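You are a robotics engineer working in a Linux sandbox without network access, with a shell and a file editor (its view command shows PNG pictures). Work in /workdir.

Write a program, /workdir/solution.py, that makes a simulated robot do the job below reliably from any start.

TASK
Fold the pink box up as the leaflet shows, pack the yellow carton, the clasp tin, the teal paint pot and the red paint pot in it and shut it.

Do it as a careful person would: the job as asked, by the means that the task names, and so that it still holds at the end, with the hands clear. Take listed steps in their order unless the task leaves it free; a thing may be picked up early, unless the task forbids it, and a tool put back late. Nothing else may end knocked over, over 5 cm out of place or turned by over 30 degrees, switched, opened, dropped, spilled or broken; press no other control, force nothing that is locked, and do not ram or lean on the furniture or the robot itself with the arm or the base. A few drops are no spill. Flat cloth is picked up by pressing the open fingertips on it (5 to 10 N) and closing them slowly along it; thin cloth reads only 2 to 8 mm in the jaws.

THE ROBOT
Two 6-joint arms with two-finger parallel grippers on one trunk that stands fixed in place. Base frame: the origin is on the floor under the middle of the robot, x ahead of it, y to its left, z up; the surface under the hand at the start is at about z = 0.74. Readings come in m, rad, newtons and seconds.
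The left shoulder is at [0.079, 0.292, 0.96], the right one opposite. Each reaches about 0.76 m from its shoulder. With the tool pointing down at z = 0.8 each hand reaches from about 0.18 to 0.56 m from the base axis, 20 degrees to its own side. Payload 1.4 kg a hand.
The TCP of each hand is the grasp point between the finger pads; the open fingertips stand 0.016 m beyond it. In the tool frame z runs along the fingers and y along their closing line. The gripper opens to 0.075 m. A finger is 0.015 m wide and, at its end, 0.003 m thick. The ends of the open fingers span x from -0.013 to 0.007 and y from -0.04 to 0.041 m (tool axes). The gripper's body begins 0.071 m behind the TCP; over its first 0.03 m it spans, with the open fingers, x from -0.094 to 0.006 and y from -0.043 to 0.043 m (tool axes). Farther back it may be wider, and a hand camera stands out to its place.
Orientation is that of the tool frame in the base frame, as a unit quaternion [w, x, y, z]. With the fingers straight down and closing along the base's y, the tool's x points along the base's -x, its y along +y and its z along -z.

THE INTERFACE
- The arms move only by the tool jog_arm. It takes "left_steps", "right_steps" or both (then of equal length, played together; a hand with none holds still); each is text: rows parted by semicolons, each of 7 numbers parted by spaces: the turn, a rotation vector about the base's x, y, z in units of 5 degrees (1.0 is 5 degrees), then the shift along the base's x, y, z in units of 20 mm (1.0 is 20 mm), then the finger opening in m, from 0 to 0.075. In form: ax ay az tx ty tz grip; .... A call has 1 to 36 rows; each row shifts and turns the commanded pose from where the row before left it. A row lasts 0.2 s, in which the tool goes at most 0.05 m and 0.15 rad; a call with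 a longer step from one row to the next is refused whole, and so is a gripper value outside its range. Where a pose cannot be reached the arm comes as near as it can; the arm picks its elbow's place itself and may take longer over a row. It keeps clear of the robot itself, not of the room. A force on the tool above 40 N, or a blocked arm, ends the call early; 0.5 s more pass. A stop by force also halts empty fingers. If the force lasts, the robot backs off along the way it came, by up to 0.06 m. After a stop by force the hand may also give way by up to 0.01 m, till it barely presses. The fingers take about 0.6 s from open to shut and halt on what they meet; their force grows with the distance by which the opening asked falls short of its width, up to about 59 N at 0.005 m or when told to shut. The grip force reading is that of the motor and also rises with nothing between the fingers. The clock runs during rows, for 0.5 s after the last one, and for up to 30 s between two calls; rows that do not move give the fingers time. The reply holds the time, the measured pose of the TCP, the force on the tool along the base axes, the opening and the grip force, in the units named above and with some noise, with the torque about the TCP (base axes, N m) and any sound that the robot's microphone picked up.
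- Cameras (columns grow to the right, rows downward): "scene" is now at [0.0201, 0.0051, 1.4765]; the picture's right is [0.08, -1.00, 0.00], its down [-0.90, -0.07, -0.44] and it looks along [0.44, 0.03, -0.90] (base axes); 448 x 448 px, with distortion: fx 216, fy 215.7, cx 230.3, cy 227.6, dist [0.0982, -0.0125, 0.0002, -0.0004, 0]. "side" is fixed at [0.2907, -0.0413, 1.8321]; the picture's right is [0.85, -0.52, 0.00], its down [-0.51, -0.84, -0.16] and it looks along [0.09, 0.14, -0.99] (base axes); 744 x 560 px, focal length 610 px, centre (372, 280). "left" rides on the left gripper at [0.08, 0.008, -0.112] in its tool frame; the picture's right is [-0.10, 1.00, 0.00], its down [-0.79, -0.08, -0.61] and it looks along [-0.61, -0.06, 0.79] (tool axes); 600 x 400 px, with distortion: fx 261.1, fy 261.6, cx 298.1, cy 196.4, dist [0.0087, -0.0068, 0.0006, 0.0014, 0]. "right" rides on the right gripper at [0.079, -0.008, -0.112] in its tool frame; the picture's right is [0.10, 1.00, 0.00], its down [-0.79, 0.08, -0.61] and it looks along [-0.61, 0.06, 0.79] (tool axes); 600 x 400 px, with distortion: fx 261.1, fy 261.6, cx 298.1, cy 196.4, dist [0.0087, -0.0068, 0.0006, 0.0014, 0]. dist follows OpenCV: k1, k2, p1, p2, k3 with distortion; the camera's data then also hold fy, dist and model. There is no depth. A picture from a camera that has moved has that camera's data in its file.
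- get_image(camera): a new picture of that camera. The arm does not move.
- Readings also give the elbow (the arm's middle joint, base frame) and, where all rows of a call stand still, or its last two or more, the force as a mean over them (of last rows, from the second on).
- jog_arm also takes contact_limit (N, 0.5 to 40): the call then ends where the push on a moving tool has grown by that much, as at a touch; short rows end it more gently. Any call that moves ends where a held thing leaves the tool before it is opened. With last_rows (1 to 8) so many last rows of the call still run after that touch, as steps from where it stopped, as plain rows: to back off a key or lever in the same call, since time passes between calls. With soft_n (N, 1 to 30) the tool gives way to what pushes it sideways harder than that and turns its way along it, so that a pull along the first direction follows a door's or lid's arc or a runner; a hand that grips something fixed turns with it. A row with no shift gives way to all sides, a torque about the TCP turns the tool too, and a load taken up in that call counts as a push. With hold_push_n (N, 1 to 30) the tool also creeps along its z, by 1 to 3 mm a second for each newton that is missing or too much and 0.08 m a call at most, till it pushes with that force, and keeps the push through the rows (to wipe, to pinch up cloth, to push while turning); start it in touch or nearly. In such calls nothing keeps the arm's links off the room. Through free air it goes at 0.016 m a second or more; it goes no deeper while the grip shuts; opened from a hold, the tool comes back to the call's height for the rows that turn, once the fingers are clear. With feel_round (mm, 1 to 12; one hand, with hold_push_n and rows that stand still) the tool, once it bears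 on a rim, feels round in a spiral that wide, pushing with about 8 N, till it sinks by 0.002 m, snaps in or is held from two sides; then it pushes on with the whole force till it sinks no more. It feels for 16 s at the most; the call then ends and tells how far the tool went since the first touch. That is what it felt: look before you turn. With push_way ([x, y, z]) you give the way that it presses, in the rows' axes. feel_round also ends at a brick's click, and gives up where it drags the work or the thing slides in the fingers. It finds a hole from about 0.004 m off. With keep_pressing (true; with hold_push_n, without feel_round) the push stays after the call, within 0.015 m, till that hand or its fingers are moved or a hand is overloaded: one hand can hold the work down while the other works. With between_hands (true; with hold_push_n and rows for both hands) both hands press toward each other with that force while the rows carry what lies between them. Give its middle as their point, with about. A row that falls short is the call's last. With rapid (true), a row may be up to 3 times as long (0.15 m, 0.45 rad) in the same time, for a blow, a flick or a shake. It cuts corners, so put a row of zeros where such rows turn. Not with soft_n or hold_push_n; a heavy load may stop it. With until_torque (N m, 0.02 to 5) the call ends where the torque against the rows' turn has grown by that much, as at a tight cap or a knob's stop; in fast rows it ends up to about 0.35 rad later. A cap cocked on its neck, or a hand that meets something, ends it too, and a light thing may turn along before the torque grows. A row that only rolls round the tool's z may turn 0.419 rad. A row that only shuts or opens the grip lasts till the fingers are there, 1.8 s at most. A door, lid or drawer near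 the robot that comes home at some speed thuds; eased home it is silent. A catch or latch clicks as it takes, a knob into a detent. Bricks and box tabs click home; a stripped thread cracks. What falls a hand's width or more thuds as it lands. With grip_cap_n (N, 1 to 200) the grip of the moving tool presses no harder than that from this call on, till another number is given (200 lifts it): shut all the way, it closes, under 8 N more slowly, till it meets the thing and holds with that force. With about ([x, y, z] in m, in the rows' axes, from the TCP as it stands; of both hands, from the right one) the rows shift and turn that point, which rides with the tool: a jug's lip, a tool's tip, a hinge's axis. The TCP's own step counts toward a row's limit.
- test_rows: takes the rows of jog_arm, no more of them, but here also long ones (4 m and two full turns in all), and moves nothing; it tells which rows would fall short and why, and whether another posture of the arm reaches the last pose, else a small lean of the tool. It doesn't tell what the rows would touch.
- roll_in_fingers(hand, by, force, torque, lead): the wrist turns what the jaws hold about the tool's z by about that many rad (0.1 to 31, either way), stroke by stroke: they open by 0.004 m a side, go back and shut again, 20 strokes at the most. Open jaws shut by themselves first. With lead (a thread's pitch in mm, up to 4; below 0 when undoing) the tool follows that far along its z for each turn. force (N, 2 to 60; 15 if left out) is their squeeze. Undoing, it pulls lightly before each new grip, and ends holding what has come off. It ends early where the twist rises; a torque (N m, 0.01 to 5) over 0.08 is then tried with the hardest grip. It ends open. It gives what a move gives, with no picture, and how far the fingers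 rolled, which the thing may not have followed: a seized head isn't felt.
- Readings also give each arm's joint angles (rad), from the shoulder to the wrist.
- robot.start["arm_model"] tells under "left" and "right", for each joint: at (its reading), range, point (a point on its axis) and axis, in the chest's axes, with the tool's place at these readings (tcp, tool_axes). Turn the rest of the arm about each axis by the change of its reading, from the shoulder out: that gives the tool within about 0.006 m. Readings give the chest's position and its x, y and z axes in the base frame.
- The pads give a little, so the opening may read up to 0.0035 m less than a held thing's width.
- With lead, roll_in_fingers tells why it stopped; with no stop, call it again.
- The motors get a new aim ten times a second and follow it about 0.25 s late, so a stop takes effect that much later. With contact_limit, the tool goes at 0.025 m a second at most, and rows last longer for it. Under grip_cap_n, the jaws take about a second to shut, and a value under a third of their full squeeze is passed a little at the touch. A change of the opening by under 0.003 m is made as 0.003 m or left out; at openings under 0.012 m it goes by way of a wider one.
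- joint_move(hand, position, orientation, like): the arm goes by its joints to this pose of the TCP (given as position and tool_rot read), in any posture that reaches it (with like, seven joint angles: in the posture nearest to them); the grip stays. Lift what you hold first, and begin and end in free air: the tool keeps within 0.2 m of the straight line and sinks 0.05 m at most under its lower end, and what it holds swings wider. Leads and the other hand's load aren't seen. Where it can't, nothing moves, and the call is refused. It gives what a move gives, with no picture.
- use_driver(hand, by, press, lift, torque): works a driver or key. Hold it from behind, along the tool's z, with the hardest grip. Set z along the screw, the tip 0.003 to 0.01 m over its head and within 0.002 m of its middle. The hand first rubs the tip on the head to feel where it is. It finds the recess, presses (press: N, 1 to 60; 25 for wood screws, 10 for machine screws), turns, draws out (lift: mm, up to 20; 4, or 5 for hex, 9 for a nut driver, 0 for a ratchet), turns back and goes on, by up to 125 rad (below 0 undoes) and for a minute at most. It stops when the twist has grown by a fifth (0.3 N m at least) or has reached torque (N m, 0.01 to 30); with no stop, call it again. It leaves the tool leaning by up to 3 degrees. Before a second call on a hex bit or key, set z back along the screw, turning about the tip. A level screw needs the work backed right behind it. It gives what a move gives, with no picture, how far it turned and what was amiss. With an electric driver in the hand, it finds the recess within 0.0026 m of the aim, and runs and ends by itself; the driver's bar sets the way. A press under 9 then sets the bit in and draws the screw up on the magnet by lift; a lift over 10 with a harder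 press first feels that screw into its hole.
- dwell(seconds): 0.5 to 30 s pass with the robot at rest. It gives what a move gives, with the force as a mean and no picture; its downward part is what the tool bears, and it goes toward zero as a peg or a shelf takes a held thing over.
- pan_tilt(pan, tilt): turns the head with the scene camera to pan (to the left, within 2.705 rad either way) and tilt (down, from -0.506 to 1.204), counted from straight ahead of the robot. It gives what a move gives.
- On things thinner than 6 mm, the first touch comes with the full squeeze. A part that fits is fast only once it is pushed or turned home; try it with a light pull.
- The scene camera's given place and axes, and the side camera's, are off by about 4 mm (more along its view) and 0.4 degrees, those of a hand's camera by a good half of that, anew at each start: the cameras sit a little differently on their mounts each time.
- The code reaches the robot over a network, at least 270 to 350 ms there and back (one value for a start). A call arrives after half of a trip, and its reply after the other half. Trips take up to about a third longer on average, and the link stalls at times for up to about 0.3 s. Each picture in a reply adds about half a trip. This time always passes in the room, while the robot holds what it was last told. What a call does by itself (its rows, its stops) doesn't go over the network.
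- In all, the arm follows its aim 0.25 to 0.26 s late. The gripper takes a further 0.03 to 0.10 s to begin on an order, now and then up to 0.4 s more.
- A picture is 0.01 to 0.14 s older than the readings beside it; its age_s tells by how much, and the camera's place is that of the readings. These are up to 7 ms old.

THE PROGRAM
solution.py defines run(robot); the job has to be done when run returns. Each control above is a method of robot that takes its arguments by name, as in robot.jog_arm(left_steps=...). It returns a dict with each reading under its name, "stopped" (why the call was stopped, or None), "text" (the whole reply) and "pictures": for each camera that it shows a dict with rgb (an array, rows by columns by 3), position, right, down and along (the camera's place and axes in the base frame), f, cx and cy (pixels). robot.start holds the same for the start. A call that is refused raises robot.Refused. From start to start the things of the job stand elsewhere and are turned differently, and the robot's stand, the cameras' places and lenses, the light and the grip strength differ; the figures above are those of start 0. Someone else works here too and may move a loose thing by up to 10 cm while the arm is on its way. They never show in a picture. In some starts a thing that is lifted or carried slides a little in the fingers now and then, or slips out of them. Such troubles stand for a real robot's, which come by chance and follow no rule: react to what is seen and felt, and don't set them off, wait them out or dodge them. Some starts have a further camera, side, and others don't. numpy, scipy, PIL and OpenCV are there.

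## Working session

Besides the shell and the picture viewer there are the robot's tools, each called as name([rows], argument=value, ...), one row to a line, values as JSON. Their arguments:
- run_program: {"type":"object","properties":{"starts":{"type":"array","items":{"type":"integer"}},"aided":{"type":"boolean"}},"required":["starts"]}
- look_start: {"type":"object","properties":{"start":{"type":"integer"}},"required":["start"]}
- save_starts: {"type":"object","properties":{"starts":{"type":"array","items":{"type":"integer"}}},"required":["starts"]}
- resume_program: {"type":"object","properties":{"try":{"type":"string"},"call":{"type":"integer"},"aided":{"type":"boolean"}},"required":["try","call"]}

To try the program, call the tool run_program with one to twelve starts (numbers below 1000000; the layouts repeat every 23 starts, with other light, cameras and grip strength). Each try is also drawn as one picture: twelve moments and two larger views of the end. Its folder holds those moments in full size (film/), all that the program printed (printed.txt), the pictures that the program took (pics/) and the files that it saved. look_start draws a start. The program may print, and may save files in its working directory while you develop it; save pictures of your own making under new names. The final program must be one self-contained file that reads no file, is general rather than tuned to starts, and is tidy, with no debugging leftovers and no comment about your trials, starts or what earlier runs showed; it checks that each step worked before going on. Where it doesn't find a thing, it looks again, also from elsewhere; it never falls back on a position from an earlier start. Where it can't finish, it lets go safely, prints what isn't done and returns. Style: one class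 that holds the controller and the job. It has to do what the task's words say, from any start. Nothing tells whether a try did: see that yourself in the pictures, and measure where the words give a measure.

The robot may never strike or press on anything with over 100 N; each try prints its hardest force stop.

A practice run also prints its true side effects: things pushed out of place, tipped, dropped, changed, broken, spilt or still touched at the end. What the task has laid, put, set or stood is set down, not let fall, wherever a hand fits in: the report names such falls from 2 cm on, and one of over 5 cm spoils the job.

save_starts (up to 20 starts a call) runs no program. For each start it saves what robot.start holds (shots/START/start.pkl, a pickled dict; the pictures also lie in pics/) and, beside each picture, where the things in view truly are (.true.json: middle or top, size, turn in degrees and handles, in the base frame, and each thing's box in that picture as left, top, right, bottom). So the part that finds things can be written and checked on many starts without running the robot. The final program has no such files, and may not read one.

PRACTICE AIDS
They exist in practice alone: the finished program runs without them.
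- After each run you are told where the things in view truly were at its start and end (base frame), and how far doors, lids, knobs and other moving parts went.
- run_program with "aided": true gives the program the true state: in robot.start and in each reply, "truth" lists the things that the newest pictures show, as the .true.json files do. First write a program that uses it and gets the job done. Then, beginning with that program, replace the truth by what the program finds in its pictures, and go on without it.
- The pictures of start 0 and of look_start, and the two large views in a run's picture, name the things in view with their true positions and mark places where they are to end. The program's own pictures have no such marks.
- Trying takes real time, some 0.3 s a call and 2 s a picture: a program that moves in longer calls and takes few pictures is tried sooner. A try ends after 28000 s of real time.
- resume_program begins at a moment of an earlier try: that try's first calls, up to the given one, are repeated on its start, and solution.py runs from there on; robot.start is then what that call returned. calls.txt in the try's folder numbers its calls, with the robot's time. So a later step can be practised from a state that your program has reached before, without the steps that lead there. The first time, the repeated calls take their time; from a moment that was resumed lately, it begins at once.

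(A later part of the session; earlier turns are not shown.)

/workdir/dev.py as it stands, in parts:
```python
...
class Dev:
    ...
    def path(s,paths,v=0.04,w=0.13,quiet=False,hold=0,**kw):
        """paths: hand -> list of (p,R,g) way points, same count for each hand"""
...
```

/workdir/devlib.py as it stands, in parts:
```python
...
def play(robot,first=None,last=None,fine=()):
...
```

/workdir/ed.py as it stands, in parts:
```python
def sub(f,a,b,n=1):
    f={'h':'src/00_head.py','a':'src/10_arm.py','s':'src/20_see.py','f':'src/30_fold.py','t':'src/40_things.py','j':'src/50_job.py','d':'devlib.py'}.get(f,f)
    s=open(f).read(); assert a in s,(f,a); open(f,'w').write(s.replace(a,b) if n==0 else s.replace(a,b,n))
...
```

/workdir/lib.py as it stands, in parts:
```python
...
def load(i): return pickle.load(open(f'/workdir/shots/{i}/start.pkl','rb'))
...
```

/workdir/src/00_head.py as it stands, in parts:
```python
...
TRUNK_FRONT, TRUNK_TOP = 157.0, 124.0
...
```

```bash
cd /workdir; cat src/40_things.py src/50_job.py
```

```text
    # ------------------------------------------------------------------ the table

    @staticmethod
    def read_map(cells, points):
        index = np.round((points[..., :2] - MAP_LOW) / CELL).astype(int).clip(0, np.array(cells.shape) - 1)
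        return cells[index[..., 0], index[..., 1]]

    @staticmethod
    def distance(mask):
        """For each cell of the map, how far it is from a mask."""
        return CELL * ndimage.distance_transform_edt(~mask)

    @staticmethod
    def cells():
        return np.stack(np.meshgrid(*map(np.arange, MAP_LOW, MAP_HIGH, (CELL, CELL)), indexing="ij"), -1)

    def covered(self, outlines):
        """The cells of the map that lie under these outlines."""
        return self.paint(self.cells().shape[:2], [(outline[:, :2] - MAP_LOW) / CELL for outline in outlines]) > 0

    def bare_table(self, picture):
        """The cells that are table with nothing on it but the blank and the things found so far."""
        _, colours = self.plan_view(picture, MAP_LOW, MAP_HIGH, CELL)
        logs = cv2.GaussianBlur(np.log(colours + 8), (0, 0), 0.8)
        bare = ((np.hypot(*np.gradient(logs, axis=(0, 1))).max(-1) < 0.025)
                & (logs.mean(-1) > np.median(logs[50:120].mean(-1)) - 0.55))
        bare |= self.distance(self.covered(self.panels(self.place, self.folds))) < 18
        for name, place in self.things.items():
            bare |= self.gap(name, place, self.cells()) < 34
        labels = ndimage.label(ndimage.binary_opening(bare, iterations=2))[0]
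        return (labels > 0) & (np.bincount(labels.ravel())[labels] > 2500)

    def bridged(self, mask, gap):
        """A mask with its narrow gaps filled."""
        return self.distance(self.distance(mask) > gap / 2) > gap / 2

    # ------------------------------------------------------------------ the things to pack

    def likeness(self, picture, name, places, margin):
        """How clearly the picture shows a thing, by its edges and its colour, at each place (x, y, turn).

        Colours are compared at `margin` to either side of its top rim and of the near part of its foot.
        """
        thing, normals = THINGS[name], polar(np.arange(0, 360, 15)).T
        rim = normals * thing.width / 2
        if thing.length != thing.width:
            half = np.array([thing.length, thing.width]) / 2
            corners, runs, normals = self.sides(half * [(1, 1), (-1, 1), (-1, -1), (1, -1)])
            rim = np.concatenate([corners + part * runs for part in np.linspace(0.1, 0.9, 6)])
            normals = np.tile(normals, (6, 1))
        cos, sin = polar(places[:, 2:])[..., None]
        rim, normals = (cos * part + sin * part[:, ::-1] * (-1, 1) for part in (rim, normals))
        rim = rim + places[:, None, :2]
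        near = ((picture["eye"][:2] - rim) * normals).sum(-1) > 0

        def colours(out, z):
            points = np.dstack([rim + out * normals, np.broadcast_to(z, near.shape)])
            return np.log(self.sample(picture, self.project(picture, points)) + 8)

        def edge(inside, outside):
            step = np.linalg.norm(inside - outside, axis=-1)
            return step / (step + 0.15) * (np.minimum(inside, outside).max(-1) > 2.2)

        top = colours(-margin, thing.height)
        edges = edge(top, colours(margin, thing.height)).mean(1) + 0.5 * (
            near * edge(colours(-margin, 0), colours(margin, 0))).sum(1) / near.sum(1).clip(1)
        contrast = top - colours(margin + 6, np.where(near, 0, thing.height))
        tint = (contrast @ np.transpose(thing.tints)).min(-1).clip(-1, 1).mean(1)
        return edges / 1.5 * tint.clip(thing.shape if "q" in picture else 0)

    def match(self, picture, name, middle, reach, finest, odds=None):
        """The place within reach of `middle` where a thing shows best, and how well.

        The search goes from coarse steps to `finest` and leaves out the places of the other things.
        """
        def grid(half, step, swing, yaw_step):
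            return np.array(list(itertools.product(*(step * np.arange(-(h // step), h // step + 1) for h in half),
                                                   np.arange(-swing, swing + 1, yaw_step) if oblong else [0])))

        oblong, step = THINGS[name].length != THINGS[name].width, 4.0
        places = flat(middle) + grid(np.broadcast_to(reach, 2), 1.5 * step, 80, 20)
        if odds is not None:
            places = places[self.read_map(odds, places) > 0.4]
        for other, place in self.things.items():
            if other != name:
                places = places[self.gap(other, place, places) > 10]
        while len(places):
            score = np.concatenate([self.likeness(picture, name, part, max(step, finest))
                                    for part in np.array_split(places, len(places) // 20000 + 1)])
            if odds is not None:
                score *= self.read_map(odds, places)
            best = np.argsort(-score)
            if step < 0.6:
                return places[best[0]], score[best[0]]
            step /= 2
            places = (places[best[:int(10 * step), None]] + grid((2 * step,) * 2, step, 4 * step, 2 * step)).reshape(-1, 3)
        return None, 0.0

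    def find_things(self, picture):
        """Finds the things that are not packed yet in a picture from the head; tells whether all showed."""
        self.things = {name: self.things[name] for name in self.packed}
        bare = self.bare_table(picture) if self.table is None else self.table
        odds = (ndimage.uniform_filter(bare.astype(float), 50, mode="nearest") / 0.6).clip(0, 1)
        for _ in range(len(THINGS) - len(self.packed)):
            found = {name: self.match(picture, name, (470, 0), (290, 520), 4.0, odds)
                     for name in THINGS if name not in self.things}
            name = max(found, key=lambda name: found[name][1])
            self.scores = {**getattr(self, "scores", {}), name: found[name][1]}
            if found[name][1] < 0.3:
                return False
            self.things[name] = found[name][0]
        return True

    @staticmethod
    def gripping(name, place, pitch, lift=0.0, spare=22.0):
        """The aim that takes a thing at a place (x, y, heading of the hand's camera from it)."""
        camera = flat(polar(place[2]))
        axes = about(np.cross(EZ, camera), pitch) @ np.column_stack([camera, np.cross(camera, EZ), -EZ])
        return Aim(flat(place, max(15.5, THINGS[name].height - 11) + lift) - axes @ (-3, 0, 7), axes, THINGS[name].width + spare, np.zeros(3))

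    @staticmethod
    def gap(name, place, points):
        """How far points are from the outline of a thing, seen from above."""
        thing = THINGS[name]
        local = np.abs((points[..., :2] - place[:2]) @ about(EZ, place[2])[:2, :2])
        if thing.length == thing.width:
            return np.linalg.norm(local, axis=-1) - thing.width / 2
        beyond = local - (thing.length / 2, thing.width / 2)
        return np.linalg.norm(beyond.clip(0), axis=-1) + beyond.max(-1).clip(None, 0)

    def raised_card(self):
        """Points on the edges of the box that stand above the table."""
        points = self.carried(self.frames(self.place, self.folds), *self.rims[:2])
        return points[points[:, 2] > 6]

    def clearance(self, aim, card=np.zeros((0, 3)), but=None):
        """How far the gripper stays from the trunk, from raised card and from all things but one."""
        corners = GRIPPER + (0, aim.grip / 2, FINGER_END)
        points = aim.tcp + np.vstack([corners, corners * (1, -1, 1)]) @ aim.axes.T
        apart = points[:, None] - card
        gaps = [points[:, 0] - TRUNK_FRONT + 3 * (points[:, 2] - TRUNK_TOP).clip(0),
                np.maximum(np.hypot(apart[..., 0], apart[..., 1]), apart[..., 2]).min(1, initial=99) - 4]
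        gaps += [np.maximum(self.gap(name, place, points), points[:, 2] - THINGS[name].height)
                 for name, place in self.things.items() if name != but]
        return np.min(gaps)

    def best_grasp(self, name, place, pitches):
        """The heading and pitch in which a thing at this place is taken most easily, and how easily (1: well)."""
        thing, card = THINGS[name], self.raised_card()
        home = np.degrees(np.arctan2(300 * SIDE[thing.hand] - place[1], 60 - place[0]))
        grasps = []
        for heading in place[2] + np.arange(0, 360, 15 if thing.length == thing.width else 180):
            for pitch in pitches:
                aims = [self.gripping(name, (*place[:2], heading), pitch, lift) for lift in (0, 55)]
                ease = min(1, min(self.slack(thing.hand, aim) for aim in aims) / 0.15, self.clearance(aims[0], card, name) / 15)
                grasps.append((ease - abs(pitch - 22) / 200 - abs(wrap(heading - home)) / 900, wrap(heading), pitch, ease))
        return max(grasps)[1:]

    def seek_things(self):
        """Looks for the things from the head, and again with the head turned if one does not show."""
        if not any(self.find_things(self.overview(pan)) for pan in (0, -0.4, 0.4)):
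            raise Stuck("not all of the things can be seen")

    def take(self, name, pitches):
        """Closes in on a thing till two looks agree, and grips it. Gives the pitch, or None if that failed."""
        thing, hand = THINGS[name], THINGS[name].hand
        self.park(OTHER[hand])
        for look in range(5):
            expected = self.things[name]
            heading, pitch, ease = self.best_grasp(name, expected, pitches)
            if ease < 0:
                return None
            hover = self.gripping(name, (*expected[:2], heading), pitch, 45 if look else 60)
            self.travel({hand: hover}, over=self.headroom(hand, hover))
            self.settle(hand, within=1.5)
            place, score = self.match(self.shoot(hand), name, expected, 80, 1.3)
            moved = np.linalg.norm(place[:2] - expected[:2])
            self.note("seen", name, place, score, moved)
            if score < (0.3 if moved < 12 else 0.53):
                break
            self.things[name] = np.array([*place[:2], place[2] if thing.length != thing.width else heading])
            if look and moved < 3:
                place[2] = heading + wrap(self.things[name][2] - heading, 180)
                aim = self.gripping(name, place, pitch)
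                if (self.go(hand, aim._replace(tcp=aim.tcp + 36 * EZ), aim, speed=80)
                        and self.go(hand, aim._replace(grip=0), grip_cap_n=18) and self.holds(name)):
                    self.things[name] = place
                    return pitch
                self.release(hand, aim.grip)
                break
        self.seek_things()
        return None

    def holds(self, name):
        return abs(self.opening(THINGS[name].hand) + 1 - THINGS[name].width) < 4

    def headroom(self, hand, goal):
        """How high a hand has to travel: low for a short way, else over all that stands on the table."""
        return 60 if np.linalg.norm(goal.tcp - self.aim[hand].tcp) < 40 else 125

    def put(self, name, pitch, goal, floor=0.0):
        """Carries the gripped thing low over what is in the way and sets it down; tells whether that worked."""
        thing, hand, start, card = THINGS[name], THINGS[name].hand, self.things[name], self.raised_card()
        base = np.array([60, 300 * SIDE[hand]])
        homes = [np.degrees(np.arctan2(*(base - place[:2])[::-1])) for place in (start, goal)]
        swing = wrap(homes[1] - homes[0]) + wrap(goal[2] - homes[1]) - wrap(start[2] - homes[0])
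        parts = np.linspace(0, 1, 3 + int(np.linalg.norm(goal[:2] - start[:2]) / 25 + abs(swing) / 20))
        places = start + parts[:, None] * (*(goal - start)[:2], swing)
        lifts = [max(30, card[self.gap(name, place, card) < 35, 2].max(initial=0),
                     *(THINGS[other].height for other in self.things if other != name)) + 11 for place in places]
        aims = [self.gripping(name, place, pitch, lift)._replace(grip=0) for place, lift in zip(places, lifts)]
        down = self.gripping(name, goal, pitch, floor, 9)
        done = self.go(hand, *aims, speed=140) and self.holds(name)
        if done:
            self.settle(hand, within=1.2)
            done = self.go(hand, down._replace(grip=0), speed=60) and self.holds(name)
            self.settle(hand, within=1.5)
        self.release(hand, down.grip if done else 75)
        self.things[name] = goal
        if not done:
            self.seek_things()
        return done

    def stations(self):
        return [np.add(station.place, (0, self.lane, 0)) for station in STATIONS.values()]

    def swept(self):
        """The cells that the box and the hands beside it pass over during the whole job."""
        strokes = [self.place]
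        while len(strokes) < 8:
            strokes.append(self.next_stroke(strokes[-1]))
        outlines = []
        for start, end in zip(strokes, strokes[1:]):
            outlines += [panel for part in np.linspace(0, 1, 7) for panel in self.panels(self.on_stroke(start, end, part), {})]
        places = self.stations()
        for start, end, station in zip([places[0], *places], places, STATIONS.values()):
            outlines += [panel for place in np.linspace(start, end, 13) for panel in self.panels(place, station.folds)]
            left, right, near, far = station.room
            outlines.append(flat(end) + np.array([(left, near, 0), (right, near, 0), (right, far, 0), (left, far, 0)])
                            @ about(EZ, end[2]).T)
        return self.covered(outlines)

    def choose_lane(self):
        """Puts the work in the middle of the free stretch of the table, as far as both hands reach there."""
        free = self.table[55:105].all(0)
        labels = ndimage.label(free)[0]
        widest = np.flatnonzero(labels == np.bincount(labels[free]).argmax())
        self.lane = float(np.clip(MAP_LOW[1] + CELL * widest.mean() + 30, -35, 40))

    def spare_place(self, name, pitch, swept):
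        """The nearest place off the box's way, on bare table, from which a thing is easy to take again."""
        thing, cells = THINGS[name], self.cells()
        room = np.minimum(self.distance(swept) - 22, self.distance(~self.table) - 12)
        for other, place in self.things.items():
            if other != name:
                room = np.minimum(room, self.gap(other, place, cells) - 30)
        reach = np.linalg.norm(cells - (60, 300 * SIDE[thing.hand]), axis=-1)
        cost = (np.linalg.norm(cells - self.things[name][:2], axis=-1) + 3 * (reach - 480).clip(0)
                + 3 * (290 - reach).clip(0) + 1e3 * (SIDE[thing.hand] * (cells[..., 1] - self.lane) < 0)
                + 8 * (thing.length / 2 + 10 - room).clip(0))
        cost[room < thing.width / 2] = np.inf
        for index in np.argsort(cost[::3, ::3], axis=None)[:300]:
            place = flat(cells[::3, ::3].reshape(-1, 2)[index], 0)
            heading, _, ease = self.best_grasp(name, place, (pitch,))
            if ease > 0.5 and self.best_grasp(name, place, PACKING_PITCHES)[2] > 0.7:
                return flat(place, heading)
        raise Stuck(f"there is no room to put the {name} aside")

    def put_aside(self, name, swept):
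        pitch = self.take(name, ALL_PITCHES)
        if pitch is not None:
            self.put(name, pitch, self.spare_place(name, pitch, swept))

    def clear_the_way(self):
        """Puts those things aside that the box or the hands would meet."""
        swept = self.swept()
        for _ in range(12):
            in_way = [name for name, place in self.things.items() if self.gap(name, place, self.cells()[swept]).min() < 12]
            if not in_way:
                return
            self.put_aside(min(in_way, key=lambda name: (THINGS[name].hand, -THINGS[name].length)), swept)
        raise Stuck("the table could not be cleared for the box")

    def pack(self, name):
        """Sets a thing in its place in the box, and sees that it is there."""
        thing = THINGS[name]
        for _ in range(6):
            if self.best_grasp(name, self.things[name], PACKING_PITCHES)[2] < 0.4:
                self.put_aside(name, self.covered(self.panels(self.place, self.folds)))
                continue
            pitch = self.take(name, PACKING_PITCHES)
            slot = flat(self.spot(*thing.slot[:2]), self.place[2] + thing.slot[2])
            if pitch is not None and self.put(name, pitch, slot, CARD):
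                self.packed.append(name)
                return
            self.look(thing.hand, 0, 0)
        raise Stuck(f"the {name} could not be put into the box")

    # ------------------------------------------------------------------ the job

    def survey(self):
        """Finds the blank and the things, and calibrates the hands on the blank."""
        for pan in 0, -0.3, 0.3:
            if self.find_box(self.overview(pan)) and self.calibrate():
                break
        else:
            raise Stuck("the blank cannot be seen")
        picture = self.overview()
        if not self.find_things(picture):
            self.seek_things()
        self.table = self.bridged(self.bare_table(picture), 36)
        self.choose_lane()

    def pack_all(self):
        self.seek_things()
        for name in THINGS:
            self.pack(name)

    def close(self):
        self.look("right", 0, 60)
        self.swing_lid("right")
        self.tuck_flap("left")
        self.look("right", 0, 0, "lid")

    def steps(self):
        return [self.survey, self.clear_the_way, self.lay_blank, self.fold_sides, self.fold_ears,
                self.fold_front, self.fold_lid, self.pack_all, self.close]

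    def note(self, *words):
        pass
```

```bash
cd /workdir; cat devlib.py ed.py
```

```text
"""development wrapper: builds box.py from src/, counts calls, prints truth, saves/restores state"""
import glob,pickle,os,sys,numpy as np,cv2,time,importlib.util
from PIL import Image
np.set_printoptions(precision=1,suppress=True,linewidth=220)
SRC=''.join(open(f).read() for f in sorted(glob.glob('/workdir/src/*.py')))
import types,linecache
box=types.ModuleType('box'); sys.modules['box']=box
linecache.cache['box.py']=(len(SRC),None,SRC.splitlines(True),'box.py')
exec(compile(SRC,'box.py','exec'),box.__dict__)
from box import *
AB={'left side':'LS','right side':'RS','left front ear':'LFE','right front ear':'RFE','left back ear':'LBE','right back ear':'RBE','front wall':'FW','wall top':'WT','inner wall':'IW','back wall':'BW','lid':'LID','left wing':'LW','right wing':'RW','flap':'FL'}
_LOG=[None]
def log(*a):
    if _LOG[0] is None: _LOG[0]=open('log.txt','w')
    print(*a,file=_LOG[0],flush=True)
class Proxy:
    watch=False
    def __init__(s,robot): s.r=robot; s.start=robot.start; s.n=0; s.T={}; s.Refused=robot.Refused; s.note(robot.start); s.t=robot.start['t']; s.said=None
    def note(s,r):
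        t=r.get('truth') or []
        s.fresh=t['things'] if isinstance(t,dict) else t
        for x in s.fresh:
            o=s.T.get(x['name'])
            if o and s.watch and x['name'] in list(THINGS)+['pink box'] and np.linalg.norm(np.subtract(o['centre'],x['centre']))>0.02: log('   !! #%d %s moved %s -> %s'%(s.n,x['name'],o['centre'],x['centre']))
        for x in s.fresh: s.T[x['name'].replace('pink box ','').replace('lid wing','wing').replace('lid flap','flap')]=x
    def __getattr__(s,k):
        def f(**kw):
            r=getattr(s.r,k)(**kw); s.n+=1; s.note(r); s.t=r.get('t',s.t); s.last=r
            ex=[l for l in r['text'].split('\n') if l and not l.startswith(('t:','left_','right_','chest','head','left joints','right joints','stops so far'))]
            if ex and k!='get_image': log('   >> #%d'%s.n,' | '.join(ex)[:260])
            return r
        return f
class Dev(BoxPacker):
    def __init__(s,robot):
        p=Proxy(robot); s.log=[]; s.said={}; s.clicks=0
        if robot.start['t']>0.5:
            q=np.r_[robot.start['left_joint angles'],robot.start['right_joint angles']]
            fs=glob.glob('/workdir/states/%d_*.pkl'%round(robot.start['t']))+glob.glob('/workdir/states/%d_*.pkl'%(round(robot.start['t'])-1))
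            d,f=min((np.abs(pickle.load(open(f,'rb'))['q']-q).max()-1e-12*os.path.getmtime(f),f) for f in fs)
            st=pickle.load(open(f,'rb')); s.__dict__.update(st['d']); p.n=st['n']; p.T={**st['T'],**p.T}; p.start=dict(robot.start,pictures=st['pics'])
            s.robot=p; s.reading=robot.start; s.rims=s.borders(); log('resumed',st['name'],'#',p.n,'dq %.4f'%d)
        else: super().__init__(p)
    def mark(s,name):
        s.said={}
        s.reading=s.robot.dwell(seconds=0.5)
        d={k:v for k,v in s.__dict__.items() if k not in('robot','reading','log','said')}
        pics={k:dict(v,rgb=np.broadcast_to(np.uint8(0),v['rgb'].shape)) for k,v in s.robot.start['pictures'].items()}
        pickle.dump(dict(d=d,n=s.robot.n,name=name,T=s.robot.T,pics=pics,q=np.r_[s.reading['left_joint angles'],s.reading['right_joint angles']]),open('/workdir/states/%d_%d.pkl'%(round(s.reading['t']),time.time_ns()),'wb'))
        log('== MARK',name,'call',s.robot.n,'t%.0f'%s.robot.t,s.tr())
    def tr(s):
        now={x['name'] for x in s.robot.fresh}; T=s.robot.T
        o=' '.join('%s=%.0f'%(a,T[k]['now']) for k,a in AB.items() if k in T and T[k]['name'] in now and abs(T[k]['now']-s.said.get(k,0))>1.5)
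        s.said.update({k:T[k]['now'] for k in AB if k in T and abs(T[k]['now']-s.said.get(k,0))>1.5})
        b=T.get('pink box')
        return o+(' | %.0f %.0f %.0f y%.0f t%s'%(*np.array(b['centre'])*1e3-ORIGIN,b['yaw'],b['tilt']) if b and 'pink box' in now else '')
    fine=()
    def move(s,paths,**k):
        f=sys._getframe(1)
        while f.f_code.co_name in('go','insist'): f=f.f_back
        if f.f_code.co_name in s.fine and max(map(len,paths.values()))>1 and len(paths)==1:
            (h,aims),=paths.items()
            return all(s.move({h:[a]},**k) for i,a in enumerate(aims) if i==0 or a is not aims[i-1])
        ok=super().move(paths,**k)
        names=[]; f=sys._getframe(1)
        while f and f.f_code.co_filename=='box.py': names.append('%s'%f.f_code.co_name); f=f.f_back
        names=[n for n in names if n not in('go','insist')]
        s.show(*paths,tag='<'.join(names[:3])+('' if ok else ' STOP'))
        return ok
    def note(s,*w): log('   note',*[np.round(x,2) if isinstance(x,float) else x for x in w],*(['T',tplace(s,w[1])] if len(w)>1 and isinstance(w[1],str) and w[1] in s.robot.T and 'yaw' in s.robot.T[w[1]] else []))
    def measure(s,picture,names):
        ok=super().measure(picture,names); T=s.robot.T
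        log('   LOOK #%d'%s.robot.n,ok,'share %.2f'%s.share,s.place,*(['err',s.place-tplace(s,'pink box')] if 'pink box' in T else []),' '.join('%s %.0f/%s'%(AB[k],s.folds[k],'%.0f'%T[k]['now'] if k in T else '?') for k in names))
        return ok
    def loc(s,p): return about(EZ,-s.place[2])@(p-flat(s.place))
    def show(s,*hands,tag='',finger=None):
        o=[]
        for h in hands:
            o.append('%s tip %s err %s F %s w%.0f'%(h[0],s.loc(s.tip(h,finger)),about(EZ,-s.place[2])@(s.true_pose(h)[0]-s.aim[h].tcp),np.round(about(EZ,-s.place[2])@s.reading[h+'_contact_force']).astype(int),s.opening(h)))
        log('#%d t%.0f %s'%(s.robot.n,s.robot.t,tag),*o,s.tr())
    def draw(s,picture,place,folds):
        im=picture['rgb'].copy(); _,_,px,_,lone=s.edges(picture,s.frames(place,folds))
        for u,l in zip(px,lone): cv2.circle(im,tuple(int(round(v)) for v in u),1,(0,200,0) if l else (0,0,255),-1)
        return im
    def shoot(s,camera):
        p=super().shoot(camera); s.last_pic=None
        pickle.dump(dict(pic={k:v for k,v in p.items() if k!='smooth'},place=s.place,folds=s.folds,T=s.robot.T,fresh=[x['name'] for x in s.robot.fresh],cam=camera,aim=s.aim),open('shot_%03d.pkl'%s.robot.n,'wb'))
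        return p
def loadshot(f):
    d=pickle.load(open(f,'rb')); d['pic']['smooth']=cv2.GaussianBlur(d['pic']['rgb'].astype(np.float32),(0,0),0.7); return d
def bare():
    b=Dev.__new__(Dev); b.place=np.zeros(3); b.folds=dict.fromkeys(PANELS,0.0); b.rims=b.borders(); b.things={}; return b
def sheet(ims,cols=3,out='/workdir/v/m.png',scale=1):
    ims=[cv2.resize(i,(600,int(i.shape[0]*600/i.shape[1]))) if i.shape[1]!=600 else i for i in ims]; h=max(i.shape[0] for i in ims)
    ims=[np.pad(i,((0,h-i.shape[0]),(0,0),(0,0))) for i in ims]; ims+=[ims[0]*0]*(-len(ims)%cols)
    im=np.vstack([np.hstack(ims[i:i+cols]) for i in range(0,len(ims),cols)])
    Image.fromarray(cv2.resize(im,None,fx=scale,fy=scale,interpolation=cv2.INTER_AREA)).save(out)
def relocate(d,name,hand,to):
    """dev only: move an item by truth"""
    t=d.robot.T[name]; p=np.array(t['centre'])*1e3-ORIGIN; h=t['size'][2]*1e3; w=t['size'][1]*1e3
    base=np.array([60,300*SIDE[hand],0]); rad=unit(flat(p-base)); pitch=np.clip((np.linalg.norm(flat(p-base))-440)/5,0,38)
    out=about(EZ,t['yaw'])@EY if 'carton' in name else np.cross(EZ,rad)
    R=d.stance(hand,out,0,pitch); a=d.tip_at(flat(p,5),R,min(75,w+24))
    if pitch>5: a=a._replace(tcp=flat(p,max(h/2,17)))
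    d.travel({hand:a._replace(tcp=a.tcp+30*EZ)}); d.settle(hand,within=2); d.go(hand,a,speed=80)
    g=a._replace(grip=0); d.go(hand,g,grip_cap_n=15); w2=d.opening(hand)
    to=flat(to,a.tcp[2]); b=g._replace(tcp=to+1*EZ,axes=d.stance(hand,EY,0,pitch))
    d.travel({hand:b._replace(tcp=to+12*EZ)},over=80); d.go(hand,b,speed=40); d.go(hand,b._replace(grip=min(75,w+20)),grip_cap_n=200); d.let_go(hand)
    print(name,'w %.1f'%w2,'->',d.robot.T[name]['centre'],d.robot.T[name]['tilt'])
def lk(d,hand,u,v,folds,**k):
    n=d.look(hand,u,v,folds,**k); print('look',n,d.place,{AB[k]:round(d.folds[k]) for k in folds},'T:',d.tr())
P0=np.array([[104,7,-145],[105,-20,-146],[82,-20,-133],[-2,15,-59],[3,-53,-62],[3,53,-62],[-88,52,-87],[-94,-55,-80],[6,-59,-114],[6,59,-114],[-69,47,-148],[-94,-55,-120],[0,0,0]],float)
def margin(aim,hand='right'):
    P=P0.copy(); P[4:10,1]+=np.sign(P[4:10,1])*aim.grip/75*17
    if hand=='left': P[:,1]*=-1
    W=aim.tcp+(P+(0,0,16))@aim.axes.T
    return (W[:,0]-157+np.clip(W[:,2]-124,0,None)*3).min()
def state(pat):
    st=pickle.load(open(sorted(glob.glob('/workdir/states/%s_*.pkl'%pat))[-1],'rb')); b=bare(); b.__dict__.update(st['d']); return b

def tplace(d,name):
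    t=d.robot.T[name]; return np.array([t['centre'][0]*1e3,t['centre'][1]*1e3,t['yaw']])

def play(robot,first=None,last=None,fine=()):
    import traceback
    d=Dev(robot); d.robot.watch=False; out=[]; d.fine=fine
    steps=d.steps(); names=[f.__name__ for f in steps]
    k=names.index(first) if first else (names.index(d.done)+1 if hasattr(d,'done') else 0)
    try:
        for f in steps[k:names.index(last)+1 if last else None]:
            f(); d.done=f.__name__; d.mark(f.__name__); out.append('%s#%d'%(f.__name__,d.robot.n))
        d.park(*SIDE)
    except Exception as e:
        log(traceback.format_exc()); out.append('FAIL#%d %s: %r'%(d.robot.n,f.__name__,e))
    print(*out,'t%.0f'%d.robot.t)
    return d
def sub(f,a,b,n=1):
    f={'h':'src/00_head.py','a':'src/10_arm.py','s':'src/20_see.py','f':'src/30_fold.py','t':'src/40_things.py','j':'src/50_job.py','d':'devlib.py'}.get(f,f)
    s=open(f).read(); assert a in s,(f,a); open(f,'w').write(s.replace(a,b) if n==0 else s.replace(a,b,n))
def method(f,name,new):
    """replace a whole method (with its decorator)"""
    import re
    f={'h':'src/00_head.py','a':'src/10_arm.py','s':'src/20_see.py','f':'src/30_fold.py','t':'src/40_things.py','j':'src/50_job.py','d':'devlib.py'}.get(f,f)
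    s=open(f).read()
    m=re.search(r'(    @staticmethod\n)?    def %s\(.*?(?=\n\n    (?:def |@|# -)|\n\n\n|\n*\Z)'%name,s,re.S); assert m,name
    new=new.strip('\n'); open(f,'w').write(s[:m.start()]+new+s[m.end()+(2 if not new else 0):])
```

```bash
cd /workdir; cat > /tmp/e.py <<'EOF'
from ed import *
sub('t','''        gaps = [points[:, 0] - TRUNK_FRONT + 3 * (points[:, 2] - TRUNK_TOP).clip(0),
''','''        gaps = [points[:, 0] - TRUNK_FRONT + 3 * (points[:, 2] - TRUNK_TOP).clip(0),
''')
EOF
cat > solution.py <<'EOF'
import sys; sys.path.insert(0,'/workdir')
from devlib import *
def run(robot):
    play(robot)
EOF
cat dry2.py; python -c "
import pickle;d=pickle.load(open('runs/052_start33/reach.pkl','rb'));print(type(d),len(d));print(d[0] if isinstance(d,list) else list(d.items())[0])"
```

```text
from dry import *
import glob,traceback
ims=[]
for f in sorted(glob.glob('v/map*.pkl')):
    n=int(f[5:7]); place,things,table,T=pickle.load(open(f,'rb'))
    d=Dry(n%23); d.table=table; d.place=place; d.things={k:np.array(v) for k,v in things.items()}; d.choose_lane(); d.park(*SIDE); d.low.clear(); sw=d.swept(); t0=dict(d.things)
    t=time.process_time()
    try:
        d.clear_the_way(); d.ev=[]; t1=dict(d.things); d.lay_blank(); d.place=d.stations()[3].astype(float); d.folds.update(TRAY); d.folds.update({'back wall':14,'left wing':92,'right wing':92,'flap':50}); d.pack_all()
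    except Stuck as e: print('STUCK',e); t1=dict(d.things)
    print(n%23,'lane %.0f cpu %.1f'%(d.lane,time.process_time()-t),*[e for e in d.ev if e!='seek'],sep=' | '); d.report(0.03)
    im=np.dstack([table*120+sw*60]*3).astype(np.uint8)
    for k in t0:
        im[d.gap(k,t0[k],d.cells())<0]=(255,0,0); im[d.gap(k,t1[k],d.cells())<0]=(0,255,0)
    ims.append(np.ascontiguousarray(im[::-1,::-1]))
sheet(ims,3,scale=0.75)
<class 'list'> 92
(207, 249, 45, -8, np.float64(0.16570110134174998), np.float64(-71.31308384156823), "left hand would fall short: row 1, 2 (row 1: the arm would meet the robot's body; short by 0.034 m and 0.401 rad; no clear posture reaches the last pose from here)")
```

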